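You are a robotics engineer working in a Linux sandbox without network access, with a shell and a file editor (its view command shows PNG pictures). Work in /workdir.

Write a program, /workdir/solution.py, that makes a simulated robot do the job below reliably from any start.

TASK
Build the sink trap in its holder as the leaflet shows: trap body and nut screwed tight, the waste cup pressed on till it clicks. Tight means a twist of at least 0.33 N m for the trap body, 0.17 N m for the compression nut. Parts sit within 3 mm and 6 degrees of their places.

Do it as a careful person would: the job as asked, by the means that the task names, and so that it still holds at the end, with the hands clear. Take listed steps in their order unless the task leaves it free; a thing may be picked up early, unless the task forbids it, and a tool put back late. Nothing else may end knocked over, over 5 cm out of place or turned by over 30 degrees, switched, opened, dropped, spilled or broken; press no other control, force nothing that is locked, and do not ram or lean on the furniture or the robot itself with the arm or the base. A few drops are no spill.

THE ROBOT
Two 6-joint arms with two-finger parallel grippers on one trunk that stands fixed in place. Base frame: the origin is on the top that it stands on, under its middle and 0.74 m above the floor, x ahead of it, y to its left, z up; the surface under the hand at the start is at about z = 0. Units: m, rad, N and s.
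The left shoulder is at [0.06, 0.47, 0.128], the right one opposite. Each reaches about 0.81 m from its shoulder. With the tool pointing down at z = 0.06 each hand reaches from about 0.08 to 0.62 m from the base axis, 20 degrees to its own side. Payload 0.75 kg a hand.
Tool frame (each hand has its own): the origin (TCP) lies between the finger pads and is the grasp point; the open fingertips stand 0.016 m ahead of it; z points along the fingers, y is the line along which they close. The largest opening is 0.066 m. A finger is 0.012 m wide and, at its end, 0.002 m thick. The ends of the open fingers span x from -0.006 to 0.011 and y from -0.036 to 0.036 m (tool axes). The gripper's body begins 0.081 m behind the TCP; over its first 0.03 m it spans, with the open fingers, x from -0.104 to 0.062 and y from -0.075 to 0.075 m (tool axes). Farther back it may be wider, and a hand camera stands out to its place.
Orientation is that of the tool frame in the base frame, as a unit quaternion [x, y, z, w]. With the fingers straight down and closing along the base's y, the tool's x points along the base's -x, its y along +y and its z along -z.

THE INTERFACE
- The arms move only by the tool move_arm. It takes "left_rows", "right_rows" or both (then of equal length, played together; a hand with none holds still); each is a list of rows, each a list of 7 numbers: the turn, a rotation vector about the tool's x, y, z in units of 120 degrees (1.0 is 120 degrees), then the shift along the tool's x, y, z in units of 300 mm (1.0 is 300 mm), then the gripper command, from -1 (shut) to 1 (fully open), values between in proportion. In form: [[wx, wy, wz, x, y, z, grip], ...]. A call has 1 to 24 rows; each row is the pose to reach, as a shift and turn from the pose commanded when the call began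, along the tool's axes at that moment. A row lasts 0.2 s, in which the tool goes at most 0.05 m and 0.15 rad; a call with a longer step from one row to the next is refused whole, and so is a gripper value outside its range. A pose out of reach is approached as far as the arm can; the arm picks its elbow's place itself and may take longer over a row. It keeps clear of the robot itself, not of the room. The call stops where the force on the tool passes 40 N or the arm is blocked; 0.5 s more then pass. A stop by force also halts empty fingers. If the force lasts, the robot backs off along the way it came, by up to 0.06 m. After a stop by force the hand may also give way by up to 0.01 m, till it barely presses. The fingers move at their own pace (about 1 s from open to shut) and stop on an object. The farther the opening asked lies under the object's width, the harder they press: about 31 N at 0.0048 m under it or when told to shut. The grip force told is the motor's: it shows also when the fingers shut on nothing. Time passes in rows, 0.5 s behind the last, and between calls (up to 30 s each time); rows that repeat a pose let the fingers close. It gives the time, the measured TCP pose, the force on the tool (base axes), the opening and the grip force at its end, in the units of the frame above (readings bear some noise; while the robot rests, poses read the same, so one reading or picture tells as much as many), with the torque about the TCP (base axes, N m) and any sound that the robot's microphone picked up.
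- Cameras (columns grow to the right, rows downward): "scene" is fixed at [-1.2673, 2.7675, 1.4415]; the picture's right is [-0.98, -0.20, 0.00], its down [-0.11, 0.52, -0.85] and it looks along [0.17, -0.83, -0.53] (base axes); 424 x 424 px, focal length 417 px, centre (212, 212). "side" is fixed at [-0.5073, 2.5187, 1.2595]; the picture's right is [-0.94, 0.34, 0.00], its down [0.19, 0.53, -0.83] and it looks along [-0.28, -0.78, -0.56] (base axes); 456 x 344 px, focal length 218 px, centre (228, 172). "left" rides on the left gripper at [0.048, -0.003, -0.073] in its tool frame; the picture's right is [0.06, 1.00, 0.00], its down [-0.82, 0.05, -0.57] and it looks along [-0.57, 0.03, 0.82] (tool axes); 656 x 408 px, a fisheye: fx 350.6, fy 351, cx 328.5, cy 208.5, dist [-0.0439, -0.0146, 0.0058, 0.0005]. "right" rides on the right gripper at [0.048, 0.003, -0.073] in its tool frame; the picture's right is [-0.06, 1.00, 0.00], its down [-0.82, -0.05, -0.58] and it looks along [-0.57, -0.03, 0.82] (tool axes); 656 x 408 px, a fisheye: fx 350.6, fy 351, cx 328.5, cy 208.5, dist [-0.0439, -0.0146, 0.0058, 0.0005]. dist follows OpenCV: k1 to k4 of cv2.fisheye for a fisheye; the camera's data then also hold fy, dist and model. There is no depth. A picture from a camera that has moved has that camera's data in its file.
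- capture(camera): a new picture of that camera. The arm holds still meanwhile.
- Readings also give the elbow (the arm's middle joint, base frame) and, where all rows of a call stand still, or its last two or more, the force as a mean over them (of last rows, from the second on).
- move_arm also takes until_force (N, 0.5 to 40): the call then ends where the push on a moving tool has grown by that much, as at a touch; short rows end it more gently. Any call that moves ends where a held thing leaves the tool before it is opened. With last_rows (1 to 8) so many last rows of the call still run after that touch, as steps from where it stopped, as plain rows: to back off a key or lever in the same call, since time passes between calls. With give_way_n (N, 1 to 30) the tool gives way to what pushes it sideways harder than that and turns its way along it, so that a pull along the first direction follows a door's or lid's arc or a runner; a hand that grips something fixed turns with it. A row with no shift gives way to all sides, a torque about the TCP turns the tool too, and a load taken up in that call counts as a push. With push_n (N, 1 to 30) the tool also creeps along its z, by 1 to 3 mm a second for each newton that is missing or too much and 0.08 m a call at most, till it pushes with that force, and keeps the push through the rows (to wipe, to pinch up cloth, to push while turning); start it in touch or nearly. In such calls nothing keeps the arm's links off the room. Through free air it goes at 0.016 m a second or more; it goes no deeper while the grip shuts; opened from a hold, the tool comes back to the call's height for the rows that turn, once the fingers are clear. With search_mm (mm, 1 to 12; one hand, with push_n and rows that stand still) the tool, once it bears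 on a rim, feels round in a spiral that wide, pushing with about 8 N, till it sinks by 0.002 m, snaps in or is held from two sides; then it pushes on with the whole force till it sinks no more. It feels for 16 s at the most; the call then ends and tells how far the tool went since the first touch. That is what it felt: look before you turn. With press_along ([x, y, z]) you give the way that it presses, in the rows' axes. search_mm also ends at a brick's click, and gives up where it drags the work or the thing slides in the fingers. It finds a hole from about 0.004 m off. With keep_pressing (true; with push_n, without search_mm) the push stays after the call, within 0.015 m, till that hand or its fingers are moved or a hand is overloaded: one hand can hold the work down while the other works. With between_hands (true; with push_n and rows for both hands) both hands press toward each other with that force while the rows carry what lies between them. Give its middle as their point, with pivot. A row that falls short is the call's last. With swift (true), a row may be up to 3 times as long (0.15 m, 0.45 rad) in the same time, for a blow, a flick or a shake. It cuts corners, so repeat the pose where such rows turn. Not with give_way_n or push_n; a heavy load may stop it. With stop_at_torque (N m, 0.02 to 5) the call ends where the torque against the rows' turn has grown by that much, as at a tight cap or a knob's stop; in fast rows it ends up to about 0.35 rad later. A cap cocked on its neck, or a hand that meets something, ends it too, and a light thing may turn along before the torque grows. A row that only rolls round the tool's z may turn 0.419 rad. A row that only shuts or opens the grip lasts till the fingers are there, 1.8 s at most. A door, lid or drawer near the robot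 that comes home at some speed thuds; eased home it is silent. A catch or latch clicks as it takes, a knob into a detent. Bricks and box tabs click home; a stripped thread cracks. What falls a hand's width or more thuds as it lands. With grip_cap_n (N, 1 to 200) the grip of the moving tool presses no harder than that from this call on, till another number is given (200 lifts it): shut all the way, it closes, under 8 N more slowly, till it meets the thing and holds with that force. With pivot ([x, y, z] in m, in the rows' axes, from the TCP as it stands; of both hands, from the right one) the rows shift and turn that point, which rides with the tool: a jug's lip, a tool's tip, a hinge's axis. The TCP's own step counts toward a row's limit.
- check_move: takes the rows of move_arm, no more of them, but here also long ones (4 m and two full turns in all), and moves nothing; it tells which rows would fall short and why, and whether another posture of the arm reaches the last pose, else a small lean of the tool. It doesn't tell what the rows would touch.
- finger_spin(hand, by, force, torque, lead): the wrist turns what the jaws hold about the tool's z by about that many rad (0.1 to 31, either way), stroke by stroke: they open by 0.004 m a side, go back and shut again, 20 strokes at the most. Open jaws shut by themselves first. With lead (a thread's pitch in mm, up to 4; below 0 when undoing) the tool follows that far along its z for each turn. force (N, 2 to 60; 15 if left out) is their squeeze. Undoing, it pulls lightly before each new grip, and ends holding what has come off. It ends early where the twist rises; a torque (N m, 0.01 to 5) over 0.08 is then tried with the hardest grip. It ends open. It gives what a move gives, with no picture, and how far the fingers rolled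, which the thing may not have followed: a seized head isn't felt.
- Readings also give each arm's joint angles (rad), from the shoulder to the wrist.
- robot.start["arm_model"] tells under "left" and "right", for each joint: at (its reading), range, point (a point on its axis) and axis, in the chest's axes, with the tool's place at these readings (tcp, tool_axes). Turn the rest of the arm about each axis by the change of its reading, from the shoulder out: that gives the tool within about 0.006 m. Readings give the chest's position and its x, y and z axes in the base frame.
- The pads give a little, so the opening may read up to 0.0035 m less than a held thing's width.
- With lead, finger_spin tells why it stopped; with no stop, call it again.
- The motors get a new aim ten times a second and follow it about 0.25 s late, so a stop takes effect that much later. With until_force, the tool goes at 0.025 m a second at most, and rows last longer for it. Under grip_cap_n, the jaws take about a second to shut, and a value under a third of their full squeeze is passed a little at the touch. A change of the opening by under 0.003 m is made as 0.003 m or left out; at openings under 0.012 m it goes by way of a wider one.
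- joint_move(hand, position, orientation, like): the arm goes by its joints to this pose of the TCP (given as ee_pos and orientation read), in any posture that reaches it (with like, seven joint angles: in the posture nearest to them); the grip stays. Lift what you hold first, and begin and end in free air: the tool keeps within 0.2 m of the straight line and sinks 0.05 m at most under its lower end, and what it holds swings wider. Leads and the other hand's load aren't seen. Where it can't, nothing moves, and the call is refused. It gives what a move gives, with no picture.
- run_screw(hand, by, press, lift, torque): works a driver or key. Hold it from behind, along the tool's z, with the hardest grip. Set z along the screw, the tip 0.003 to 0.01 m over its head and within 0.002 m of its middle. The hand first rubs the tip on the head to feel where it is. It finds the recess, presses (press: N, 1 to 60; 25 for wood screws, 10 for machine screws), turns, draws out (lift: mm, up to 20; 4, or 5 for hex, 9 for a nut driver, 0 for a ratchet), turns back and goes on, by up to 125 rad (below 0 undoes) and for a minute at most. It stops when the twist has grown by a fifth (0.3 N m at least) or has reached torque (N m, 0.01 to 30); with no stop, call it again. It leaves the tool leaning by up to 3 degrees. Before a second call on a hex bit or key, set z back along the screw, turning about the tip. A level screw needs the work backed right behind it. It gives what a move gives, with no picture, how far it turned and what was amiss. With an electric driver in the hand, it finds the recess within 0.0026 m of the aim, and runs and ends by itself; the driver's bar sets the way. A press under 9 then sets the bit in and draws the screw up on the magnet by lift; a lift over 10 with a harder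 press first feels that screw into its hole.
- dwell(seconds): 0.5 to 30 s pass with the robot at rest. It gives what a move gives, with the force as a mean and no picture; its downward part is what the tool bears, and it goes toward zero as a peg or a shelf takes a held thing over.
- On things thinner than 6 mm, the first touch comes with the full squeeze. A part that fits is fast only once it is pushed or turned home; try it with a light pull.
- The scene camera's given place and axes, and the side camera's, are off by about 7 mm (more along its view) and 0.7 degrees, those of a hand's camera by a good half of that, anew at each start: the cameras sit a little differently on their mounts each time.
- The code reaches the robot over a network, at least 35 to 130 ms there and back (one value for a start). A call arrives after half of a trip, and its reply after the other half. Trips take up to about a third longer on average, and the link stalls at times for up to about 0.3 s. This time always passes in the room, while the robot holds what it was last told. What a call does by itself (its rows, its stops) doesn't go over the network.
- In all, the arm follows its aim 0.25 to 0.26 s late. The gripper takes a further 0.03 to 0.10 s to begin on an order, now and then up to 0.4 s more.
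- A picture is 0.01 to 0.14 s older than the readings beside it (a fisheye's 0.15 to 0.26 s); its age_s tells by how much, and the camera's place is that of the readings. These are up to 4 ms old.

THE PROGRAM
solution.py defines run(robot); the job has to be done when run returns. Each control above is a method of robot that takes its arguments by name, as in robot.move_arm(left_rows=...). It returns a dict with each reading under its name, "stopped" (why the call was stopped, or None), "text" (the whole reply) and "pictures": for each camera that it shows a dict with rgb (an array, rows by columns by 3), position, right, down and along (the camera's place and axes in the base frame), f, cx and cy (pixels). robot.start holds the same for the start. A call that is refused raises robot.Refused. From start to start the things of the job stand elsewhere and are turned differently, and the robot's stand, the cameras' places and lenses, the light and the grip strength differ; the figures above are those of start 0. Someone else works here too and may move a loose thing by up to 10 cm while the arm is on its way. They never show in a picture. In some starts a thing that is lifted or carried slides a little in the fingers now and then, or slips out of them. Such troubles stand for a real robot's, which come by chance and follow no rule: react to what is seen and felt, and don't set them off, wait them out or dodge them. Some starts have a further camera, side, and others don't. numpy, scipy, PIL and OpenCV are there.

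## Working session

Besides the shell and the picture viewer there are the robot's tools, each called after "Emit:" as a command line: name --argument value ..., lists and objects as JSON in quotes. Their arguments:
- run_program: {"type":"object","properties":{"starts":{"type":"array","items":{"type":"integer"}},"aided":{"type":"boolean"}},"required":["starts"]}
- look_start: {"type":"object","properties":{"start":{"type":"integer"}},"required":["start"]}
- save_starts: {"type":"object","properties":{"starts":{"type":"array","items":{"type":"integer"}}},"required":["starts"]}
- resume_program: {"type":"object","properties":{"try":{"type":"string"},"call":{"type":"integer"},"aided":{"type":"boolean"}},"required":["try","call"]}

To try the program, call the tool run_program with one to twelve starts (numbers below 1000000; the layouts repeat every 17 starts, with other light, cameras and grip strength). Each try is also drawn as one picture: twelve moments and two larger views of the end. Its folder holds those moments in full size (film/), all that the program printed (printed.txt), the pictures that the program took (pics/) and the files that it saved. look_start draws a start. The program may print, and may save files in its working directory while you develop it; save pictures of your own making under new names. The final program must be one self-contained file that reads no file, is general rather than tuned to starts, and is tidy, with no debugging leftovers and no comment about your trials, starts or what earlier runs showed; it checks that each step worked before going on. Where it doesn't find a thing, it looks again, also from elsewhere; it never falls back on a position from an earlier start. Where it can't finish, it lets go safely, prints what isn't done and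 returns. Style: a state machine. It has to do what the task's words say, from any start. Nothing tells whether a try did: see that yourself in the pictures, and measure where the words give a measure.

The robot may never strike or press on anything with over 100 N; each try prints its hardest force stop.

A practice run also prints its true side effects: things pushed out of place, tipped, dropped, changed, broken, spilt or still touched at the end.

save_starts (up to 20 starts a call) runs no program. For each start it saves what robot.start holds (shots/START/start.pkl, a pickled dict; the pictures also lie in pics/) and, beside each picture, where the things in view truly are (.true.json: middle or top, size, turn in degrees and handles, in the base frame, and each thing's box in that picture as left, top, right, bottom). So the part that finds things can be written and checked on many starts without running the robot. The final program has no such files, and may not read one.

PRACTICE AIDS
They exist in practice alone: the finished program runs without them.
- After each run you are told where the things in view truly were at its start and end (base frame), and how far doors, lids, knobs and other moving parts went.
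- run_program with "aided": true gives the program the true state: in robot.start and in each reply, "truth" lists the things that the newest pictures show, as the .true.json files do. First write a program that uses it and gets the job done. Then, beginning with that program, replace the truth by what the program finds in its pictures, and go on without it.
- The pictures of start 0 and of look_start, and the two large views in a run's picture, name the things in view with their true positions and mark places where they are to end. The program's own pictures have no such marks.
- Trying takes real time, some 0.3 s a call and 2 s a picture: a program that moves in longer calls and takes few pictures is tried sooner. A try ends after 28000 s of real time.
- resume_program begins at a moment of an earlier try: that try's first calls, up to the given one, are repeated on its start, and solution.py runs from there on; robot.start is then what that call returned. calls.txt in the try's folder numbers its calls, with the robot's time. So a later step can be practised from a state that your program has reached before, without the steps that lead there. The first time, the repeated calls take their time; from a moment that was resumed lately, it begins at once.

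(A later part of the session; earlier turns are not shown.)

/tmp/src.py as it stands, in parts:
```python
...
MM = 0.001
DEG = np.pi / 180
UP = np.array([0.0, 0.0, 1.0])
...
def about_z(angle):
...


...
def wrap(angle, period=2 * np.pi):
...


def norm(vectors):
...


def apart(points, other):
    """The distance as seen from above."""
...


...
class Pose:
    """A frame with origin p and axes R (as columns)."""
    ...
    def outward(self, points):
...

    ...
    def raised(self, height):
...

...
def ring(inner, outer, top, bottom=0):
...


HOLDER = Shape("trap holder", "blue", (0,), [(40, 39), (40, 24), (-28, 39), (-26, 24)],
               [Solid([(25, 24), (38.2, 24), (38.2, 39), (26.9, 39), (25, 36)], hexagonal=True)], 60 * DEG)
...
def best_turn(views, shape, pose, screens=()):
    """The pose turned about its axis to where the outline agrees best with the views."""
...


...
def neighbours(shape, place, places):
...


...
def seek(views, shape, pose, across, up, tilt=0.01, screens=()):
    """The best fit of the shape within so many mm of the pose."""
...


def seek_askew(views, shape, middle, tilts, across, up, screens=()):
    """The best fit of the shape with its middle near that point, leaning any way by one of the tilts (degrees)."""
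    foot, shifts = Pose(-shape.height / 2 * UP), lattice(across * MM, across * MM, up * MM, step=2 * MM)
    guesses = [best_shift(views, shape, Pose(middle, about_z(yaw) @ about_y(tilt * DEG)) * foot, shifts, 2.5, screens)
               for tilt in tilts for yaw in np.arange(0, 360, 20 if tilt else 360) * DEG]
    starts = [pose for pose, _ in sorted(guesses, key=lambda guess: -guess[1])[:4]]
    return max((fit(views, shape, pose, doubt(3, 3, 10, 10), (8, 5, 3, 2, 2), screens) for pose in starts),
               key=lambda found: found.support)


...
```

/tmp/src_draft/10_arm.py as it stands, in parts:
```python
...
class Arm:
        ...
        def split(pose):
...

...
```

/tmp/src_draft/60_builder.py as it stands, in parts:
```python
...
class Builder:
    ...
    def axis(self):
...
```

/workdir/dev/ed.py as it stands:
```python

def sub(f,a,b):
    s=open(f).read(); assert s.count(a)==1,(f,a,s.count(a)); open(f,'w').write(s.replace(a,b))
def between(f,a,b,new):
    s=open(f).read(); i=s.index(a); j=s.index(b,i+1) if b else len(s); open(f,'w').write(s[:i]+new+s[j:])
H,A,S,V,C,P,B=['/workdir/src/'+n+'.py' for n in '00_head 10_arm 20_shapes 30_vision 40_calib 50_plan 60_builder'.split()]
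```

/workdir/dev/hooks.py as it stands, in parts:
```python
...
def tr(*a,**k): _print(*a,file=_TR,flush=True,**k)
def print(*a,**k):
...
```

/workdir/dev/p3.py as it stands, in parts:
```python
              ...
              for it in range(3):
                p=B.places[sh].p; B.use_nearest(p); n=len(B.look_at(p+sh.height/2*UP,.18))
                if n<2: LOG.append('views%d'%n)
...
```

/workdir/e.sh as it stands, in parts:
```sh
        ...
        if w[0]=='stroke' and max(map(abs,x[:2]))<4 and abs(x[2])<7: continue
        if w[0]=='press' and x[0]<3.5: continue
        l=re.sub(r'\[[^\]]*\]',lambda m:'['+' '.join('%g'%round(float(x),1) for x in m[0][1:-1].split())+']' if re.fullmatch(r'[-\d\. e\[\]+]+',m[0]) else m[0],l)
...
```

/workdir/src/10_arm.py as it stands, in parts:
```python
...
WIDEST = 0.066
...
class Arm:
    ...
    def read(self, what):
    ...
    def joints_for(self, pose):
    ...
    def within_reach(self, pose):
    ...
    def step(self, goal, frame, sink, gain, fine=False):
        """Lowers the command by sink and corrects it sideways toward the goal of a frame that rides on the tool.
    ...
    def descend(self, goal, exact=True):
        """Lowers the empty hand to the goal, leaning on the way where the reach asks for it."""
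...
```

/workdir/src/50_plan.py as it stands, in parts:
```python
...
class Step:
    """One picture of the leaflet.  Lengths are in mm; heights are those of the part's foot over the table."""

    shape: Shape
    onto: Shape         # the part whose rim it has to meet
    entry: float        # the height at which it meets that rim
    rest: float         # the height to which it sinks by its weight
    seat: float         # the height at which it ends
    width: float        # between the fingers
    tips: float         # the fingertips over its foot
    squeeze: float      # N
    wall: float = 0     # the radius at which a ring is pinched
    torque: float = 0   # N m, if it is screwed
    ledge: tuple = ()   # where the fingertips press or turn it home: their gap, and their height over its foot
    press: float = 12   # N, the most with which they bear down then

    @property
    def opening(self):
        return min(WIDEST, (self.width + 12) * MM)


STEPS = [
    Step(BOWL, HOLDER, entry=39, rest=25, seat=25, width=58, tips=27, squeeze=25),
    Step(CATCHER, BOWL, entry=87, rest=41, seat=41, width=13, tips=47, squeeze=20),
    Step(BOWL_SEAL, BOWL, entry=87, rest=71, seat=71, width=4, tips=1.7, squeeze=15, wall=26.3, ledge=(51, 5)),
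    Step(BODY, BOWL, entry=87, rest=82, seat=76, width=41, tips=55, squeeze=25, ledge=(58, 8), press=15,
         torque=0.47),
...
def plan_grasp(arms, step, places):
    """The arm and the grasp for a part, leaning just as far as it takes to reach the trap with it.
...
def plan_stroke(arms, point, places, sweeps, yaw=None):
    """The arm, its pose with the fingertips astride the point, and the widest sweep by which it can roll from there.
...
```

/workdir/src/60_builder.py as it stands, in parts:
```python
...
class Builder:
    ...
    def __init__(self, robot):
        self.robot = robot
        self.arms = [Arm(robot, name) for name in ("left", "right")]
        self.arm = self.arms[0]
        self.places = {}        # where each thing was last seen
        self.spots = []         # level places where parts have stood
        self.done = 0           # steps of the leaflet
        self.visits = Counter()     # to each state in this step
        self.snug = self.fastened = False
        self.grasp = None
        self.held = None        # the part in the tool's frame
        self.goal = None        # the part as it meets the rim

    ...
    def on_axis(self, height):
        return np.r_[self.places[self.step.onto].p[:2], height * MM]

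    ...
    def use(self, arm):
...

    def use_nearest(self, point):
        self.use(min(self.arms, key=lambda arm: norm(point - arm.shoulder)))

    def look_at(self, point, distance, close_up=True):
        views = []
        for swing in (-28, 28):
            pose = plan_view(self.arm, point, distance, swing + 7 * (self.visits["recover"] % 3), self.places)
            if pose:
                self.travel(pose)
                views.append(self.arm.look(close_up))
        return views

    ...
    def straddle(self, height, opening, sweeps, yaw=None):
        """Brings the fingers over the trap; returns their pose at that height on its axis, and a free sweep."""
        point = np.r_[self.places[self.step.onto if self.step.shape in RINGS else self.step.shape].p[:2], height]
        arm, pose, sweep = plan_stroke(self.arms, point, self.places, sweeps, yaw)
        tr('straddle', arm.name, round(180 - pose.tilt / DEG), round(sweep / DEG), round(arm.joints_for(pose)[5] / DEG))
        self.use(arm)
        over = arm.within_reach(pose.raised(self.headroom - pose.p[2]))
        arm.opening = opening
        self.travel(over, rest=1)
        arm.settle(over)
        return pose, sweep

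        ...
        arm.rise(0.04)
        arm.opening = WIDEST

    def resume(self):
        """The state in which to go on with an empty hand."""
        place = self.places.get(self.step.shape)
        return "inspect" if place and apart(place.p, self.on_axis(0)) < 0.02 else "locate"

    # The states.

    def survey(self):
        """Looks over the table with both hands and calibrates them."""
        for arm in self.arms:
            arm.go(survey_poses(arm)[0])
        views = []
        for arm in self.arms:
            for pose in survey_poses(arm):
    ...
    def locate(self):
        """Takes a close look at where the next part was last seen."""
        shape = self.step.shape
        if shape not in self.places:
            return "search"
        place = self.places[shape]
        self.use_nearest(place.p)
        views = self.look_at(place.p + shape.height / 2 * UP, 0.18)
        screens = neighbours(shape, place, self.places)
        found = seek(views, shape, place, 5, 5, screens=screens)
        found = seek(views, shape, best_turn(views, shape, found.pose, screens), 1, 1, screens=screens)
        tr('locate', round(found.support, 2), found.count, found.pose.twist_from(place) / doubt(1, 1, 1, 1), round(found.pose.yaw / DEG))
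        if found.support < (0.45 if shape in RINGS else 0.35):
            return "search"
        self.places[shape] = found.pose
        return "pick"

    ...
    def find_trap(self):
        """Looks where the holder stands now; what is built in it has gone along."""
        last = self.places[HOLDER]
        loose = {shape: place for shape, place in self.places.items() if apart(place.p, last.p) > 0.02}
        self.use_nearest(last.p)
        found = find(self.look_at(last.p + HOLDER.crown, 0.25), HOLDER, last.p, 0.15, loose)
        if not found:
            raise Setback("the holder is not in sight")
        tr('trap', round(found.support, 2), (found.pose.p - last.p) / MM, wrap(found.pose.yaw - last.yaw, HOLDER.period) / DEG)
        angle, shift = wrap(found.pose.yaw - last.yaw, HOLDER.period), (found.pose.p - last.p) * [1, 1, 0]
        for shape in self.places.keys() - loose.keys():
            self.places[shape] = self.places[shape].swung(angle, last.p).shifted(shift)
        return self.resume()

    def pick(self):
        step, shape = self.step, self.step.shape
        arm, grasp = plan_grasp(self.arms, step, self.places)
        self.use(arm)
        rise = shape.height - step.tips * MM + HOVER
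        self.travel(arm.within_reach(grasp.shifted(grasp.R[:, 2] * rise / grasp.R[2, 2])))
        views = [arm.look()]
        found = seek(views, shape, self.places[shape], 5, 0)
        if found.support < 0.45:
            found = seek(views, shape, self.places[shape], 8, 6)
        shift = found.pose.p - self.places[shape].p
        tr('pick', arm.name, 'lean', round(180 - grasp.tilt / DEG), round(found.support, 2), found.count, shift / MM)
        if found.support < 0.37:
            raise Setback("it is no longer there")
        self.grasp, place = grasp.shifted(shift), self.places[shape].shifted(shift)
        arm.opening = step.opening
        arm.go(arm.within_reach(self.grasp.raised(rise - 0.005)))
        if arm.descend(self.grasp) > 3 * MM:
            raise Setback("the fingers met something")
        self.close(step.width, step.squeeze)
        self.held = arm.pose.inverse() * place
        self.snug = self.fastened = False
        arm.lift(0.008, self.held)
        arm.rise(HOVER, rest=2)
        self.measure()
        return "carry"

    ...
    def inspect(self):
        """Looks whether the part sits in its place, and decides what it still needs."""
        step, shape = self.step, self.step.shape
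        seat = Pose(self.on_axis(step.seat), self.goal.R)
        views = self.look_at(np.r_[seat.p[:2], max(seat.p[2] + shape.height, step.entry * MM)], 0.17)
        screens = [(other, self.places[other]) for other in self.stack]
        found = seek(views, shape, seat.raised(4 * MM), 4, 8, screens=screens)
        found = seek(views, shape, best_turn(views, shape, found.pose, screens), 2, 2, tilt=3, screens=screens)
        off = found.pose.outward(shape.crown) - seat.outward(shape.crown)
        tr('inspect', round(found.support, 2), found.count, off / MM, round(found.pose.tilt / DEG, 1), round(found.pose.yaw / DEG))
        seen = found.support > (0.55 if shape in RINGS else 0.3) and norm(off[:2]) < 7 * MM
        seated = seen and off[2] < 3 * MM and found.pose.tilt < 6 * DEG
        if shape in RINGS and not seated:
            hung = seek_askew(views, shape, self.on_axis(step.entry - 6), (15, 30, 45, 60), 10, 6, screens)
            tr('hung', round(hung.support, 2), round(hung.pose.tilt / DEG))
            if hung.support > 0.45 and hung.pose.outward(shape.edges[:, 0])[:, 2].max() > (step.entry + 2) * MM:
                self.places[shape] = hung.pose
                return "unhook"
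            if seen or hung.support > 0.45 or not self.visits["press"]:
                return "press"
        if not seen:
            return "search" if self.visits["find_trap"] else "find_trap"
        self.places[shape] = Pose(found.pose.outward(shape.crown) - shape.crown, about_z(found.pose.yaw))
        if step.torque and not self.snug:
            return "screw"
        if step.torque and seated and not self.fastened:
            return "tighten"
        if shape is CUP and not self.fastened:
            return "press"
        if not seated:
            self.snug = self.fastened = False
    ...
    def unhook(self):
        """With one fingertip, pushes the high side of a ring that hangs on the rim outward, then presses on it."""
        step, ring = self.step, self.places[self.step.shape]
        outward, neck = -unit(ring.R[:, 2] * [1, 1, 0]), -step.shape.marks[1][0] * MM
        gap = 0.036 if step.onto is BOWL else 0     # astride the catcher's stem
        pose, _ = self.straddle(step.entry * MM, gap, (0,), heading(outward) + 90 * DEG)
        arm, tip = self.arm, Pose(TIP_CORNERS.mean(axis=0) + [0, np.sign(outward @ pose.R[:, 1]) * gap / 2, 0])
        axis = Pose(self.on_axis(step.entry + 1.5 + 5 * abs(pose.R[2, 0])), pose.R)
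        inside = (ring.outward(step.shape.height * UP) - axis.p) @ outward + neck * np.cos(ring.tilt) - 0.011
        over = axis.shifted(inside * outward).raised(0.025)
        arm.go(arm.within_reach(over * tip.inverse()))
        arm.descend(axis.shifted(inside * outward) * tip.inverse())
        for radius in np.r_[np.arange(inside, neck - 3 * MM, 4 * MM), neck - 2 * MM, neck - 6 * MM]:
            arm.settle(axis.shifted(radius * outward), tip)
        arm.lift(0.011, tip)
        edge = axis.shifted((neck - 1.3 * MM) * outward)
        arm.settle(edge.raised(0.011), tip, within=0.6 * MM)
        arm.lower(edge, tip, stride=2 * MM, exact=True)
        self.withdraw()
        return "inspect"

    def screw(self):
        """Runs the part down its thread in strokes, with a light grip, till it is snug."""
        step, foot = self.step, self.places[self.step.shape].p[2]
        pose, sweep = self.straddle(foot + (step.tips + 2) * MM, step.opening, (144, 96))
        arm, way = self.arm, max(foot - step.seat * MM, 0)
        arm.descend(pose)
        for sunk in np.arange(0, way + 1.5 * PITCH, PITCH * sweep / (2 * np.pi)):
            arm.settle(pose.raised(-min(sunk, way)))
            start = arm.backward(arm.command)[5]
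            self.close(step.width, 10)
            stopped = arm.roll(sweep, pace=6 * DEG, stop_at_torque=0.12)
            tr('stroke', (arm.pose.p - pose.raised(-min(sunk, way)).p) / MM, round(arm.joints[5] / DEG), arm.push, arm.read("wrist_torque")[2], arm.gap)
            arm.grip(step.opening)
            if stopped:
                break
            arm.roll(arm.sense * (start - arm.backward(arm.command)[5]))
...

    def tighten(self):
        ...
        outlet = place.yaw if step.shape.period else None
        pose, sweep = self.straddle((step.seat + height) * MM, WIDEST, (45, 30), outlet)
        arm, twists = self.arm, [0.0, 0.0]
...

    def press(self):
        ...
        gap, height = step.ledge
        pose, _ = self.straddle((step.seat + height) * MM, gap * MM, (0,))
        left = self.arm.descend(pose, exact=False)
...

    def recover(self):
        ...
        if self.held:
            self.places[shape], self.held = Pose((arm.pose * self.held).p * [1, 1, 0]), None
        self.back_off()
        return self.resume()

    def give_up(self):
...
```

```bash
cd /workdir/dev; cat > e1.py <<'P'
from ed import *
sub(V,'''def seek_askew(''','''def pin_down(views, shape, pose, across, up, screens, tilt=0.01):
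    """Like seek, for a shape that may be turned any way about its axis."""
    rough = seek(views, shape, pose, across, up, screens=screens).pose
    return seek(views, shape, best_turn(views, shape, rough, screens), 2, 2, tilt, screens)


def seek_askew(''')
sub(B,'''        screens = neighbours(shape, place, self.places)
        found = seek(views, shape, place, 5, 5, screens=screens)
        found = seek(views, shape, best_turn(views, shape, found.pose, screens), 1, 1, screens=screens)
''','''        found = pin_down(views, shape, place, 5, 5, neighbours(shape, place, self.places))
''')
sub(B,'''        self.use_nearest(place.p)
        views = self.look_at(place.p + shape.height''','''        self.take_over(self.nearest(place.p))
        views = self.look_at(place.p + shape.height''')
sub(B,'''        self.use_nearest(last.p)
''','''        self.use(self.nearest(last.p))
        self.viewer = None
''')
sub(B,'''        loose = {shape: place for shape, place in self.places.items() if apart(place.p, last.p) > 0.02}
''','''        loose = {shape: place for shape, place in self.places.items() if shape not in self.trap}
''')
sub(B,'''        for shape in self.places.keys() - loose.keys():
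            self.places[shape] = self.places[shape].swung''','''        for shape, place in self.trap.items():
            self.places[shape] = place.swung''')
between(B,'    def use_nearest','    def look_at','''    def nearest(self, point):
        return min(self.arms, key=lambda arm: norm(point - arm.shoulder))

    def take_over(self, arm):
        """Lets an arm that comes to work on the trap see it for itself, as the two calibrations differ a little."""
        self.use(arm)
        if self.viewer is not arm:
            self.view_trap()

    def view_trap(self):
        """Looks at the trap from two sides and takes its axis from its highest rim."""
        trap = self.trap
        rim = [step.onto for step in STEPS if step.onto in trap][-1]
        views = self.look_at(trap[rim].p + rim.crown, 0.17)
        found = pin_down(views, rim, trap[rim], 6, 7, neighbours(rim, trap[rim], trap))
        tr('axis', round(found.support, 2), found.count, (found.pose.p - trap[rim].p) / MM, round(wrap(found.pose.yaw - trap[rim].yaw, 60 * DEG) / DEG))
        if found.support > 0.4:
            trap[rim] = found.pose
            for shape, place in trap.items():
                self.places[shape] = Pose(np.r_[found.pose.p[:2], place.p[2]], place.R)
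        self.viewer = self.arm
        return views

''')
sub(B,'''        arm, grasp = plan_grasp(self.arms, step, self.places)
        self.use(arm)''','''        arm, grasp = plan_grasp(self.arms, step, self.places)
        self.take_over(arm)''')
between(B,'''        point = np.r_[self.places[self.step.onto if''','''        over = arm.within_reach(pose.raised(self.headroom''','''        self.take_over(plan_stroke(self.arms, self.on_axis(height), self.places, sweeps, yaw)[0])
        arm, pose, sweep = plan_stroke([self.arm], self.on_axis(height), self.places, sweeps, yaw)
        tr('straddle', arm.name, round(180 - pose.tilt / DEG), round(sweep / DEG), round(arm.joints_for(pose)[5] / DEG))
''')
sub(B,'returns their pose at that height on its axis','returns their pose at that height (mm) on its axis')
sub(B,'self.straddle(step.entry * MM, gap','self.straddle(step.entry, gap')
sub(B,'self.straddle(foot + (step.tips + 2) * MM,','self.straddle(foot / MM + step.tips + 2,')
sub(B,'self.straddle((step.seat + height) * MM, WIDEST','self.straddle(step.seat + height, WIDEST')
sub(B,'self.straddle((step.seat + height) * MM, gap','self.straddle(step.seat + height, gap')
between(B,'''        seat = Pose(self.on_axis(step.seat), self.goal.R)''','''        off = found.pose.outward''','''        views = self.view_trap()
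        seat = Pose(self.on_axis(step.seat), about_z(self.places[shape].yaw))
        screens = [(other, self.places[other]) for other in self.stack]
        found = pin_down(views, shape, seat.raised(4 * MM), 4, 8, screens, tilt=3)
''')
sub(B,'''    @property
    def load(self):''','''    @property
    def trap(self):
        """The places of the holder and of all that is set in it."""
        return {shape: place for shape, place in self.places.items() if apart(place.p, self.places[HOLDER].p) < 0.02}

    @property
    def load(self):''')
between(B,'''        place = self.places.get(self.step.shape)''','''    # The states''','''        return "inspect" if self.step.shape in self.trap else "locate"

''')
sub(B,'''        self.places = {}  ''','''        self.viewer = None      # the arm that has last measured the trap
        self.places = {}  ''')
sub(B,'np.r_[self.places[self.step.onto].p[:2], height * MM]','np.r_[self.places[HOLDER].p[:2], height * MM]')
sub(B,'''        self.grasp = None
''','')
sub(B,'self.grasp, place = grasp.shifted','grasp, place = grasp.shifted')
sub(B,'self.grasp.raised(rise','grasp.raised(rise')
sub(B,'descend(self.grasp)','descend(grasp)')
P
python3 e1.py; cat > h4.py <<'P'
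from lib import *
import sys,collections
R=collections.defaultdict(list)
for run in sys.argv[1:]:
  for path in sorted(glob.glob(f'/workdir/runs/{run}*')):
    V=views(path.split('/')[-1],lambda d:d['tag'].endswith('inspect'))
    for vs in zip(V[::2],V[1::2]):
        B=vs[0].B; trap=B.trap; rim = [step.onto for step in STEPS if step.onto in trap][-1]
        f=pin_down(vs, rim, trap[rim], 6, 7, neighbours(rim, trap[rim], trap)); d=(f.pose.p-trap[rim].p)/MM
        R[vs[0].tag].append('%d(%.1f,%d)'%(f.support*100,norm(d[:2]),round(d[2])))
for k,r in R.items(): print(k,*r)
P
python3 h4.py 043_start13 043_start125
```

```text
0inspect 71(0.5,-1) 73(0.5,0) 57(1.0,0) 73(0.4,0) 70(0.5,-1)
1inspect 73(0.3,0) 76(0.2,0) 59(0.4,0) 74(0.8,0) 72(1.4,0)
2inspect 69(0.6,0) 66(0.2,0) 53(0.3,0) 54(1.0,0) 66(0.9,0) 69(1.0,0) 69(1.5,0)
3inspect 56(0.1,0) 60(0.5,-6) 58(0.1,0) 59(1.0,0) 58(0.6,-6) 57(0.8,0) 53(0.6,1) 51(0.6,-6) 51(0.4,0) 55(0.4,0) 59(0.0,-7) 59(0.4,0) 58(0.7,0) 55(0.9,-6) 55(0.5,0)
4inspect 67(0.6,0) 69(1.0,-1) 67(3.4,0) 70(1.2,0) 61(0.6,-2)
5inspect 67(0.4,0) 73(0.3,0) 72(0.4,0) 57(0.6,0) 68(0.2,0) 70(1.0,0) 56(0.1,0) 58(1.3,1) 68(1.4,0) 66(1.3,0)
6inspect 69(0.5,-1) 74(0.5,0) 70(0.2,0) 69(1.3,0) 67(0.5,0)
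7inspect 69(0.9,-1) 68(0.8,-1) 65(0.3,0) 70(0.3,0) 70(0.5,0) 69(0.7,0) 65(0.8,0) 63(4.3,0) 66(4.0,1) 71(1.0,-1) 70(1.2,0) 68(1.1,0) 68(0.6,0) 67(1.2,0) 68(0.6,1)
8inspect 53(0.2,-2) 54(0.7,-1) 55(0.4,-2) 57(0.7,-1) 53(0.5,-1) 54(3.4,-2) 51(0.6,-2) 51(0.4,-1) 50(0.5,-2) 57(0.7,-1)
9inspect 50(0.5,0) 46(0.1,0) 50(3.7,0) 50(0.4,0) 51(0.9,0)
```

```bash
cd /workdir/dev; cat > e1.py <<'P'
from ed import *
sub(B,'Pose(found.pose.outward(shape.crown) - shape.crown, about_z(found.pose.yaw))','Pose(seat.p + off * UP, about_z(found.pose.yaw))')
sub(B,'''        inside = (ring.outward(step.shape.height * UP) - axis.p) @ outward + neck * np.cos(ring.tilt) - 0.011
''','')
sub(B,'''        gap = 0.036 if''','''        inside = (ring.outward(step.shape.height * UP) - self.on_axis(0)) @ outward + neck * np.cos(ring.tilt) - 0.011
        gap = 0.036 if''')
sub(B,'''            self.places[shape], self.held = Pose((arm.pose * self.held).p * [1, 1, 0]), None
''','''            self.places[shape], self.held = Pose((arm.pose * self.held).p * [1, 1, 0]), None
            if shape in self.trap:
                self.places[shape] = Pose(self.on_axis(self.step.rest))
''')
P
python3 e1.py; cd ..; sed -i "s/        if w\[0\]=='press' and/        if w[0]=='axis' and x[0]>.45 and max(map(abs,x[2:4]))<2.5: continue\n        if w[0]=='held' and tag[:5] in('1inse','6inse') and x[4]>6: continue\n        if w[0]=='inspect' and tag[0] in '25' and x[0]<.5: continue\n        if w[0]=='locate' and x[0]>.44 and max(map(abs,x[2:4]))<3: continue\n        if l.startswith('The sink'): continue\n&/" e.sh; ./mk.py; cd dev; python3 - <<'P'
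s=open('p3.py').read().replace('B.use_nearest(p)','B.use(B.nearest(p))'); open('p3.py','w').write(s)
P
```

```text
(no output)
```

Emit:
run_program --starts '[136,138,141,143,144,145,146,149]' --aided true

```text
start 136: the program ran to its end; ended at 1267 s after 1096 calls; force stops 0; side effects: none; picture: runs/044_start136/film.png
truly, at the start (base frame, m): trap holder middle [0.346, 0.06, 0.02], turned 132.0 degrees; trap bowl middle [0.364, 0.4, 0.035], turned -81.0 degrees; sediment catcher middle [0.382, 0.281, 0.034], turned -81.0 degrees; bowl seal middle [0.298, 0.268, 0.015], turned -81.0 degrees; inlet pipe middle [0.385, -0.15, 0.041], turned -90.0 degrees; pipe seal middle [0.3, -0.15, 0.016], turned -90.0 degrees; thrust ring middle [0.22, -0.15, 0.015], turned -90.0 degrees; strainer basket middle [0.307, -0.26, 0.02], turned -90.0 degrees; trap body middle [0.249, 0.405, 0.038], turned 146.0 degrees; compression nut middle [0.23, -0.26, 0.018], turned -90.0 degrees; waste cup middle [0.385, -0.26, 0.024], turned -90.0 degrees; black parts tray middle [0.305, -0.215, 0.008], turned -90.0 degrees; grey parts tray middle [0.299, 0.329, 0.008], turned -81.0 degrees; sink trap leaflet middle [0.598, 0.107, 0.133], turned -94.0 degrees
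truly, at the end (base frame, m): trap holder middle [0.346, 0.06, 0.02], turned 132.0 degrees; trap bowl middle [0.345, 0.06, 0.056], turned -111.0 degrees; sediment catcher middle [0.345, 0.06, 0.071], turned -49.0 degrees; bowl seal middle [0.345, 0.061, 0.073], turned -133.0 degrees; inlet pipe middle [0.345, 0.06, 0.15], turned -74.0 degrees; strainer basket middle [0.344, 0.06, 0.208], turned -24.0 degrees; trap body middle [0.347, 0.051, 0.11], turned -80.0 degrees; compression nut middle [0.345, 0.06, 0.147], turned 147.0 degrees; waste cup middle [0.345, 0.06, 0.191], turned -30.0 degrees; grey parts tray middle [0.299, 0.329, 0.008], turned -81.0 degrees; yellow t-shirt middle [0.398, -0.525, 0.036], its own corners (two of the hem, then the upper outer ends) [[0.363, -0.469, 0.006], [0.377, -0.509, 0.006], [0.348, -0.604, 0.009], [0.491, -0.488, 0.005]], the middle of its top edge [0.444, -0.605, 0.013], 25% lying open; black parts tray middle [0.305, -0.215, 0.008], turned -90.0 degrees; washing basket middle [0.41, -0.518, 0.038], turned -180.0 degrees; sink trap leaflet middle [0.598, 0.107, 0.133], turned -94.0 degrees
END 10finish 1096

start 138: the program ran to its end; ended at 1327 s after 984 calls; force stops 0; side effects: none; picture: runs/044_start138/film.png
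truly, at the start (base frame, m): trap holder middle [0.412, 0.072, 0.02], turned 140.0 degrees; trap bowl middle [0.43, 0.395, 0.035], turned -90.0 degrees; sediment catcher middle [0.43, 0.275, 0.034], turned -90.0 degrees; bowl seal middle [0.345, 0.275, 0.015], turned -90.0 degrees; inlet pipe middle [0.453, -0.15, 0.041], turned -96.0 degrees; pipe seal middle [0.368, -0.141, 0.016], turned -96.0 degrees; thrust ring middle [0.289, -0.132, 0.015], turned -96.0 degrees; strainer basket middle [0.364, -0.251, 0.02], turned -96.0 degrees; trap body middle [0.326, 0.405, 0.038], turned -131.0 degrees; compression nut middle [0.26, -0.261, 0.018], turned 118.0 degrees; waste cup middle [0.441, -0.259, 0.024], turned -96.0 degrees; black parts tray middle [0.366, -0.206, 0.008], turned -96.0 degrees; grey parts tray middle [0.355, 0.335, 0.008], turned -90.0 degrees; sink trap leaflet middle [0.649, 0.003, 0.133], turned -91.0 degrees
truly, at the end (base frame, m): trap holder middle [0.412, 0.072, 0.02], turned 140.0 degrees; trap bowl middle [0.412, 0.072, 0.056], turned -162.0 degrees; bowl seal middle [0.412, 0.072, 0.073], turned -133.0 degrees; inlet pipe middle [0.412, 0.073, 0.15], turned -75.0 degrees; pipe seal middle [0.412, 0.073, 0.148], turned -52.0 degrees; thrust ring middle [0.341, -0.059, 0.003], turned 28.0 degrees; strainer basket middle [0.364, -0.252, 0.02], turned -96.0 degrees; trap body middle [0.422, 0.073, 0.11], turned 5.0 degrees; compression nut middle [0.26, -0.262, 0.018], turned 118.0 degrees; waste cup middle [0.442, -0.26, 0.024], turned -96.0 degrees; grey parts tray middle [0.355, 0.335, 0.008], turned -90.0 degrees; black parts tray middle [0.367, -0.207, 0.008], turned -96.0 degrees; yellow t-shirt middle [0.448, -0.525, 0.036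], its own corners (two of the hem, then the upper outer ends) [[0.413, -0.469, 0.006], [0.427, -0.509, 0.006], [0.398, -0.604, 0.009], [0.541, -0.488, 0.005]], the middle of its top edge [0.494, -0.605, 0.013], 25% lying open; washing basket middle [0.46, -0.518, 0.038], turned -180.0 degrees
END 6give_up 984

start 141: the program ran to its end; ended at 1453 s after 1182 calls; force stops 0; side effects: none; picture: runs/044_start141/film.png
truly, at the start (base frame, m): trap holder middle [0.339, 0.054, 0.02], turned 135.0 degrees; trap bowl middle [0.376, 0.389, 0.035], turned -87.0 degrees; sediment catcher middle [0.383, 0.269, 0.034], turned -87.0 degrees; bowl seal middle [0.298, 0.264, 0.015], turned -87.0 degrees; inlet pipe middle [0.388, -0.15, 0.041], turned -87.0 degrees; pipe seal middle [0.303, -0.155, 0.016], turned -87.0 degrees; thrust ring middle [0.223, -0.159, 0.015], turned -87.0 degrees; strainer basket middle [0.317, -0.264, 0.02], turned -87.0 degrees; trap body middle [0.268, 0.367, 0.038], turned -149.0 degrees; compression nut middle [0.158, -0.255, 0.014], turned -154.0 degrees; waste cup middle [0.395, -0.259, 0.024], turned -87.0 degrees; black parts tray middle [0.312, -0.219, 0.008], turned -87.0 degrees; grey parts tray middle [0.304, 0.325, 0.008], turned -87.0 degrees; sink trap leaflet middle [0.584, 0.141, 0.133], turned -86.0 degrees; yellow t-shirt middle [0.398, -0.526, 0.036], its own corners (two of the hem, then the upper outer ends) [[0.362, -0.47, 0.006], [0.377, -0.509, 0.006], [0.348, -0.604, 0.009], [0.491, -0.488, 0.005]], the middle of its top edge [0.443, -0.605, 0.013], 25% lying open
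truly, at the end (base frame, m): trap holder middle [0.339, 0.054, 0.02], turned 135.0 degrees; trap bowl middle [0.339, 0.054, 0.056], turned -168.0 degrees; bowl seal middle [0.339, 0.054, 0.073], turned -136.0 degrees; inlet pipe middle [0.339, 0.054, 0.15], turned -70.0 degrees; strainer basket middle [0.339, 0.053, 0.208], turned -21.0 degrees; trap body middle [0.349, 0.052, 0.11], turned -11.0 degrees; compression nut middle [0.339, 0.054, 0.147], turned 82.0 degrees; waste cup middle [0.339, 0.054, 0.191], turned -26.0 degrees; grey parts tray middle [0.304, 0.325, 0.008], turned -87.0 degrees; yellow t-shirt middle [0.398, -0.526, 0.036], its own corners (two of the hem, then the upper outer ends) [[0.362, -0.47, 0.006], [0.377, -0.509, 0.006], [0.348, -0.604, 0.009], [0.491, -0.488, 0.005]], the middle of its top edge [0.443, -0.605, 0.013], 25% lying open; black parts tray middle [0.312, -0.219, 0.008], turned -87.0 degrees; washing basket middle [0.41, -0.518, 0.038], turned 180.0 degrees; sink trap leaflet middle [0.584, 0.141, 0.133], turned -86.0 degrees
END 10finish 1182

start 143: the program ran to its end; ended at 1224 s after 1034 calls; force stops 0; side effects: none; picture: runs/044_start143/film.png
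truly, at the start (base frame, m): trap holder middle [0.294, 0.005, 0.02], turned 165.0 degrees; trap bowl middle [0.359, 0.309, 0.035], turned -93.0 degrees; sediment catcher middle [0.353, 0.189, 0.034], turned -93.0 degrees; bowl seal middle [0.268, 0.194, 0.015], turned -93.0 degrees; inlet pipe middle [0.336, -0.21, 0.041], turned -96.0 degrees; pipe seal middle [0.251, -0.201, 0.016], turned -96.0 degrees; thrust ring middle [0.172, -0.193, 0.015], turned -96.0 degrees; strainer basket middle [0.247, -0.311, 0.02], turned -96.0 degrees; trap body middle [0.231, 0.3, 0.038], turned -7.0 degrees; compression nut middle [0.17, -0.304, 0.018], turned -96.0 degrees; waste cup middle [0.325, -0.319, 0.024], turned -96.0 degrees; sink trap leaflet middle [0.552, 0.01, 0.133], turned -89.0 degrees; black parts tray middle [0.25, -0.266, 0.008], turned -96.0 degrees; grey parts tray middle [0.281, 0.253, 0.008], turned -93.0 degrees
truly, at the end (base frame, m): trap holder middle [0.294, 0.005, 0.02], turned 164.0 degrees; trap bowl middle [0.294, 0.005, 0.056], turned -78.0 degrees; inlet pipe middle [0.294, 0.005, 0.15], turned -109.0 degrees; strainer basket middle [0.294, 0.004, 0.208], turned -15.0 degrees; trap body middle [0.286, 0.011, 0.11], turned 144.0 degrees; compression nut middle [0.294, 0.005, 0.147], turned -177.0 degrees; waste cup middle [0.294, 0.005, 0.191], turned -2.0 degrees; black parts tray middle [0.25, -0.266, 0.008], turned -96.0 degrees; grey parts tray middle [0.281, 0.253, 0.008], turned -93.0 degrees; yellow t-shirt middle [0.348, -0.575, 0.036], its own corners (two of the hem, then the upper outer ends) [[0.313, -0.52, 0.006], [0.327, -0.559, 0.006], [0.298, -0.654, 0.009], [0.441, -0.538, 0.005]], the middle of its top edge [0.394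, -0.655, 0.013], 25% lying open; washing basket middle [0.36, -0.568, 0.038], turned -180.0 degrees
END 10finish 1034

start 144: the program ran to its end; ended at 479 s after 373 calls; force stops 0; side effects: none; picture: runs/044_start144/film.png
truly, at the start (base frame, m): trap holder middle [0.354, -0.003, 0.02], turned -171.0 degrees; trap bowl middle [0.411, 0.312, 0.035], turned -93.0 degrees; sediment catcher middle [0.405, 0.192, 0.034], turned -93.0 degrees; bowl seal middle [0.32, 0.197, 0.015], turned -93.0 degrees; inlet pipe middle [0.377, -0.213, 0.041], turned -96.0 degrees; pipe seal middle [0.292, -0.203, 0.016], turned -96.0 degrees; thrust ring middle [0.213, -0.194, 0.015], turned -96.0 degrees; strainer basket middle [0.287, -0.313, 0.02], turned -96.0 degrees; trap body middle [0.279, 0.442, 0.034], turned 172.0 degrees; compression nut middle [0.21, -0.305, 0.018], turned -96.0 degrees; waste cup middle [0.364, -0.322, 0.024], turned -96.0 degrees; black parts tray middle [0.29, -0.268, 0.008], turned -96.0 degrees; grey parts tray middle [0.333, 0.256, 0.008], turned -93.0 degrees; sink trap leaflet middle [0.592, 0.021, 0.133], turned -89.0 degrees
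truly, at the end (base frame, m): trap holder middle [0.354, -0.003, 0.02], turned -171.0 degrees; trap bowl middle [0.354, -0.002, 0.056], turned -51.0 degrees; sediment catcher middle [0.355, -0.002, 0.071], turned -64.0 degrees; bowl seal middle [0.355, -0.001, 0.074], turned -134.0 degrees; inlet pipe middle [0.377, -0.213, 0.041], turned -96.0 degrees; pipe seal middle [0.292, -0.203, 0.016], turned -96.0 degrees; thrust ring middle [0.213, -0.194, 0.015], turned -96.0 degrees; strainer basket middle [0.287, -0.313, 0.02], turned -96.0 degrees; trap body middle [0.274, 0.403, 0.028], turned 122.0 degrees; compression nut middle [0.21, -0.305, 0.018], turned -96.0 degrees; waste cup middle [0.364, -0.322, 0.024], turned -96.0 degrees; black parts tray middle [0.29, -0.268, 0.008], turned -96.0 degrees; grey parts tray middle [0.333, 0.256, 0.008], turned -93.0 degrees; yellow t-shirt middle [0.398, -0.575, 0.036], its own corners (two of the hem, then the upper outer ends) [[0.363, -0.519, 0.006], [0.377, -0.559, 0.006], [0.348, -0.654, 0.009], [0.491, -0.538, 0.005]], the middle of its top edge [0.444, -0.655, 0.013], 25% lying open; washing basket middle [0.41, -0.568, 0.038], turned -180.0 degrees
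END 3give_up 373

start 145: the program ran to its end; ended at 1298 s after 1080 calls; force stops 0; side effects: none; picture: runs/044_start145/film.png
truly, at the start (base frame, m): trap holder middle [0.32, 0.065, 0.02], turned 77.0 degrees; trap bowl middle [0.394, 0.376, 0.035], turned -93.0 degrees; sediment catcher middle [0.388, 0.256, 0.034], turned -93.0 degrees; bowl seal middle [0.303, 0.26, 0.015], turned -93.0 degrees; inlet pipe middle [0.401, -0.134, 0.041], turned -83.0 degrees; pipe seal middle [0.317, -0.144, 0.016], turned -83.0 degrees; thrust ring middle [0.238, -0.153, 0.015], turned -83.0 degrees; strainer basket middle [0.337, -0.252, 0.02], turned -83.0 degrees; trap body middle [0.258, 0.49, 0.034], turned -115.0 degrees; compression nut middle [0.114, -0.243, 0.014], turned -162.0 degrees; waste cup middle [0.414, -0.243, 0.024], turned -83.0 degrees; grey parts tray middle [0.316, 0.32, 0.008], turned -93.0 degrees; black parts tray middle [0.33, -0.208, 0.008], turned -83.0 degrees; sink trap leaflet middle [0.605, 0.055, 0.133], turned -87.0 degrees
truly, at the end (base frame, m): trap holder middle [0.32, 0.065, 0.02], turned 77.0 degrees; trap bowl middle [0.32, 0.065, 0.056], turned -165.0 degrees; bowl seal middle [0.32, 0.064, 0.073], turned -138.0 degrees; inlet pipe middle [0.32, 0.064, 0.15], turned -71.0 degrees; strainer basket middle [0.32, 0.064, 0.208], turned -26.0 degrees; trap body middle [0.33, 0.063, 0.11], turned -11.0 degrees; compression nut middle [0.32, 0.065, 0.147], turned 69.0 degrees; waste cup middle [0.32, 0.064, 0.191], turned -39.0 degrees; grey parts tray middle [0.316, 0.32, 0.008], turned -93.0 degrees; yellow t-shirt middle [0.398, -0.525, 0.036], its own corners (two of the hem, then the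 upper outer ends) [[0.363, -0.469, 0.006], [0.377, -0.509, 0.006], [0.348, -0.604, 0.009], [0.491, -0.488, 0.005]], the middle of its top edge [0.444, -0.605, 0.013], 25% lying open; black parts tray middle [0.33, -0.208, 0.008], turned -83.0 degrees; washing basket middle [0.41, -0.518, 0.038], turned -180.0 degrees
END 10finish 1080

start 146: the program ran to its end; ended at 1276 s after 1118 calls; force stops 0; side effects: none; picture: runs/044_start146/film.png
truly, at the start (base frame, m): trap holder middle [0.267, 0.024, 0.02], turned -26.0 degrees; trap bowl middle [0.339, 0.333, 0.035], turned -90.0 degrees; sediment catcher middle [0.339, 0.213, 0.034], turned -90.0 degrees; bowl seal middle [0.254, 0.213, 0.015], turned -90.0 degrees; inlet pipe middle [0.324, -0.198, 0.041], turned -91.0 degrees; pipe seal middle [0.239, -0.198, 0.016], turned -91.0 degrees; thrust ring middle [0.159, -0.197, 0.015], turned -91.0 degrees; strainer basket middle [0.244, -0.308, 0.02], turned -91.0 degrees; trap body middle [0.176, 0.357, 0.038], turned 111.0 degrees; compression nut middle [0.167, -0.307, 0.018], turned -91.0 degrees; waste cup middle [0.322, -0.308, 0.024], turned -91.0 degrees; yellow t-shirt middle [0.348, -0.576, 0.036], its own corners (two of the hem, then the upper outer ends) [[0.312, -0.52, 0.006], [0.327, -0.559, 0.006], [0.298, -0.654, 0.009], [0.441, -0.538, 0.005]], the middle of its top edge [0.393, -0.655, 0.013], 25% lying open; washing basket middle [0.36, -0.568, 0.038], turned 180.0 degrees; sink trap leaflet middle [0.512, -0.032, 0.133], turned -89.0 degrees; grey parts tray middle [0.264, 0.273, 0.008], turned -90.0 degrees; black parts tray middle [0.243, -0.263, 0.008], turned -91.0 degrees
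truly, at the end (base frame, m): trap holder middle [0.267, 0.024, 0.02], turned -26.0 degrees; trap bowl middle [0.267, 0.024, 0.056], turned -88.0 degrees; bowl seal middle [0.268, 0.024, 0.073], turned -148.0 degrees; inlet pipe middle [0.267, 0.025, 0.15], turned -98.0 degrees; strainer basket middle [0.266, 0.024, 0.208], turned -6.0 degrees; trap body middle [0.265, 0.015, 0.11], turned -98.0 degrees; compression nut middle [0.267, 0.024, 0.147], turned -154.0 degrees; waste cup middle [0.267, 0.025, 0.191], turned 5.0 degrees; grey parts tray middle [0.264, 0.273, 0.008], turned -90.0 degrees; black parts tray middle [0.243, -0.263, 0.008], turned -91.0 degrees; yellow t-shirt middle [0.348, -0.576, 0.036], its own corners (two of the hem, then the upper outer ends) [[0.312, -0.52, 0.006], [0.327, -0.559, 0.006], [0.298, -0.654, 0.009], [0.441, -0.538, 0.005]], the middle of its top edge [0.393, -0.655, 0.013], 25% lying open; washing basket middle [0.36, -0.568, 0.038], turned 180.0 degrees; sink trap leaflet middle [0.512, -0.032, 0.133], turned -89.0 degrees
END 10finish 1118

start 149: the program ran to its end; ended at 970 s after 831 calls; force stops 0; side effects: none; picture: runs/044_start149/film.png
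truly, at the start (base frame, m): trap holder middle [0.311, 0.077, 0.02], turned -48.0 degrees; trap bowl middle [0.43, 0.401, 0.035], turned -90.0 degrees; sediment catcher middle [0.429, 0.281, 0.034], turned -90.0 degrees; bowl seal middle [0.344, 0.281, 0.015], turned -90.0 degrees; inlet pipe middle [0.431, -0.159, 0.041], turned -97.0 degrees; pipe seal middle [0.347, -0.149, 0.016], turned -97.0 degrees; thrust ring middle [0.267, -0.14, 0.015], turned -97.0 degrees; strainer basket middle [0.34, -0.259, 0.02], turned -97.0 degrees; trap body middle [0.284, 0.373, 0.038], turned 57.0 degrees; compression nut middle [0.243, -0.244, 0.018], turned 121.0 degrees; waste cup middle [0.418, -0.269, 0.024], turned -97.0 degrees; black parts tray middle [0.344, -0.214, 0.008], turned -97.0 degrees; grey parts tray middle [0.355, 0.341, 0.008], turned -90.0 degrees; sink trap leaflet middle [0.629, 0.11, 0.133], turned -88.0 degrees; yellow t-shirt middle [0.448, -0.526, 0.036], its own corners (two of the hem, then the upper outer ends) [[0.412, -0.47, 0.006], [0.427, -0.509, 0.006], [0.398, -0.604, 0.009], [0.541, -0.488, 0.005]], the middle of its top edge [0.493, -0.605, 0.013], 25% lying open
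truly, at the end (base frame, m): trap holder middle [0.311, 0.077, 0.02], turned -48.0 degrees; trap bowl middle [0.311, 0.077, 0.056], turned -50.0 degrees; bowl seal middle [0.311, 0.076, 0.073], turned -132.0 degrees; inlet pipe middle [0.311, 0.076, 0.15], turned -75.0 degrees; pipe seal middle [0.31, 0.076, 0.148], turned -53.0 degrees; thrust ring middle [0.267, -0.14, 0.015], turned -97.0 degrees; strainer basket middle [0.34, -0.259, 0.02], turned -97.0 degrees; trap body middle [0.301, 0.074, 0.11], turned -164.0 degrees; compression nut middle [0.243, -0.244, 0.018], turned 121.0 degrees; waste cup middle [0.418, -0.269, 0.024], turned -97.0 degrees; grey parts tray middle [0.354, 0.341, 0.008], turned -90.0 degrees; black parts tray middle [0.344, -0.214, 0.008], turned -97.0 degrees; yellow t-shirt middle [0.448, -0.526, 0.036], its own corners (two of the hem, then the upper outer ends) [[0.412, -0.47, 0.006], [0.427, -0.509, 0.006], [0.398, -0.604, 0.009], [0.541, -0.488, 0.005]], the middle of its top edge [0.493, -0.605, 0.013], 25% lying open; washing basket middle [0.46, -0.518, 0.038], turned 180.0 degrees; sink trap leaflet middle [0.629, 0.11, 0.133], turned -88.0 degrees
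END 5give_up 831
```

```bash
cd /workdir; ./e.sh 044 900
```

```text
##### 044_start136 10fini1095 <1inse150> miss [-.1 -.5 2.6] <5insp583> hung .78 19
##### 044_start138 6give980 <3loca254> locate .11 503 [-5.2 -7.3 4.2 0 -0 35.3] -94 <3sear259> search (np.float64(.47), array([353.23, 355.05,   3.4 ])) <5insp594> hung .79 12 <6alig682> held .0386 .61 [-3.3 .3 3.2 .2 5.7 -.1] <6inse693> held .0386 .54 [2.7 0 -3.4 -1 -20.5 .6] miss [-1.3 -2.8 2.6] <6rele705> #706 heard: thud <6insp721> inspect .22 46 [4.6 5.9 -3.4] 1.1 46 hung .11 15 <6insp770> inspect .26 124 [-5.7 5.5 7.8] 8.4 46 hung .14 66 <6find774> thrust ring, find_trap: the holder is not in sight <6insp781> inspect .22 117 [-4 3 7.3] 3.2 46 hung .15 43 <6sear785> search (np.float64(.9), array([337.32, -58.81,  -1.86])) <6pick807> thrust ring, pick: the fingers met something <6pick833> thrust ring, pick: the fingers met something <6pick860> thrust ring, pick: the fingers met something <6pick886> thrust ring, pick: the fingers met something <6pick911> thrust ring, pick: the fingers met something <6pick935> th
##### 044_start141 10fini1181 <5insp579> hung .73 16 <5insp642> hung .65 12 <5insp685> hung .09 60 <6inse768> miss [1.6 3.6 -11.2]
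##### 044_start143 10fini1033 <2insp239> hung .8 14 <4alig505> held .0308 .77 [.8 .5 3.3 -.6 -.1 -.2] <9insp1029> axis .45 321 [-.2 -.6 .2] 0
##### 044_start144 3give369 <2insp241> hung .7 16 <3carr332> #333 stopped in row 4 (left hand): the held thing left the tool trap body, carry: stopped in row 4 (left hand): the held thing left the tool <3loca336> locate .09 603 [-7.8 -6.3 -2.7 0 0 -49.6] -50 <3sear342> search None search None <3give369> Not done: trap body, inlet pipe, pipe seal, thrust ring, compression nut, waste cup, strainer basket
##### 044_start145 10fini1079 <5insp558> hung .11 63 <7sear660> search None search (np.float64(.53), array([ 119.67, -240.38,   -1.06])) <9insp1068> inspect .46 244 [-.1 -2.7 3.3] 3.0 55 strainer basket, inspect: it is not home <9insp1075> inspect .44 258 [-.1 -.5 1.6] .5 55
##### 044_start146 10fini1117 <5insp576> hung .76 14 <5insp640> hung .72 11
##### 044_start149 5give827 <1insp187> inspect .39 78 [.5 -1.5 -1] 1.3 30 <2insp240> hung .67 14 <2insp305> hung .67 11 <5insp663> hung .81 20 <5insp721> hung .14 45 <5pres725> press 32.3 [-1.9 2.5 16.9] [-4 5.4 -1.6] <5insp749> hung .08 44 <5insp788> hung .09 61 <5find792> trap .31 [.1 -.4 .9] .19410252029810415 <5insp796> hung .11 61 <5sear800> search None search None <5give827> Not done: pipe seal, thrust ring, compression nut, waste cup, strainer basket
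```

```bash
cd /workdir; for s in 149 145 141; do ./c.sh 044_start$s '5' 'target|miss|locate|pick|h\.' | cut -c1-900; done; cd dev; python3 cr2.py 044_start149 5inspect raw
```

```text
##### 044_start149
[5] LOC601 PIC605 CAR622 ALI624 CEN625 REL655 INS663 axis .57 158 [.1 .2 .3] 0 inspect .07 99 [-3.5 2.4 9.3] .9 47 hung .81 20 UNH667 axis .58 140 [.7 -1.3 1] 0 straddle left 0 0 -5 INS721 axis .65 137 [-.2 .1 -.7] 0 inspect .53 114 [-.2 -1.1 -.1] 5.9 -119 hung .14 45 PRE725 straddle left 0 0 -2 press 32.3 [-1.9 2.5 16.9] [-4 5.4 -1.6] INS749 axis .62 136 [.2 -.1 -0] 0 inspect .56 112 [-.1 -1 .1] 6.7 -119 hung .08 44 PRE753 straddle left 0 0 -2 press -1.0 [-.5 -.3 -1] [-1.2 2.5 12.1] INS788 axis .65 135 [.1 0 0] 0 inspect .52 114 [-.3 -1.2 -.1] 6.1 -119 hung .09 61 FIN792 trap .31 [.1 -.4 .9] .19410252029810415 INS796 axis .64 136 [-.2 .6 .5] 0 inspect .53 114 [-.4 -1.1 .8] 5.8 -118 hung .11 61 SEA800 search None search None GIV827 Not done: pipe seal, thrust ring, compression nut, waste cup, strainer basket

##### 044_start145
[5] LOC493 PIC497 held .0037 .68 [-2 .6 -.3 -5.2 -1.2 2.6] CAR515 ALI517 CEN518 REL548 INS558 axis .66 157 [-.1 -.8 .3] 0 inspect .52 113 [.7 1 1.4] 4.4 57 hung .11 63 PRE562 axis .68 159 [.6 .3 -1.4] 0 straddle left 0 0 2 press .3 [-.1 .6 -.5] [.5 .2 12.4] INS600 axis .65 159 [.5 -.5 -.7] 0 inspect .64 99 [.3 .2 -1.3] 3.8 57

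##### 044_start141
[5] LOC518 PIC522 held .0038 .69 [-.5 -.1 -1 -3.2 -2.1 1.3] CAR539 ALI541 CEN542 REL568 INS579 axis .61 158 [-.3 .3 .2] 0 inspect .07 84 [3.6 3.4 6.5] .2 55 hung .73 16 UNH583 axis .66 133 [-.5 .1 .1] 0 straddle left 0 0 -82 INS642 axis .62 134 [-.1 -0 .2] 0 inspect .08 74 [3.7 -3.3 8.7] .9 -39 hung .65 12 PRE646 straddle left 0 0 0 press -.3 [-.1 .4 -.3] [3.8 -5 14.2] INS685 axis .54 133 [.3 .1 .1] 0 inspect .61 115 [.5 -.5 -.1] 6.1 -39 hung .09 60 PRE689 straddle left 0 0 0 press -.1 [-.5 .7 -.2] [2.6 -5.5 13.4] INS727 axis .61 134 [-.2 0 -.1] 0 inspect .6 114 [.6 -.4 -.1] 5.9 -39
```

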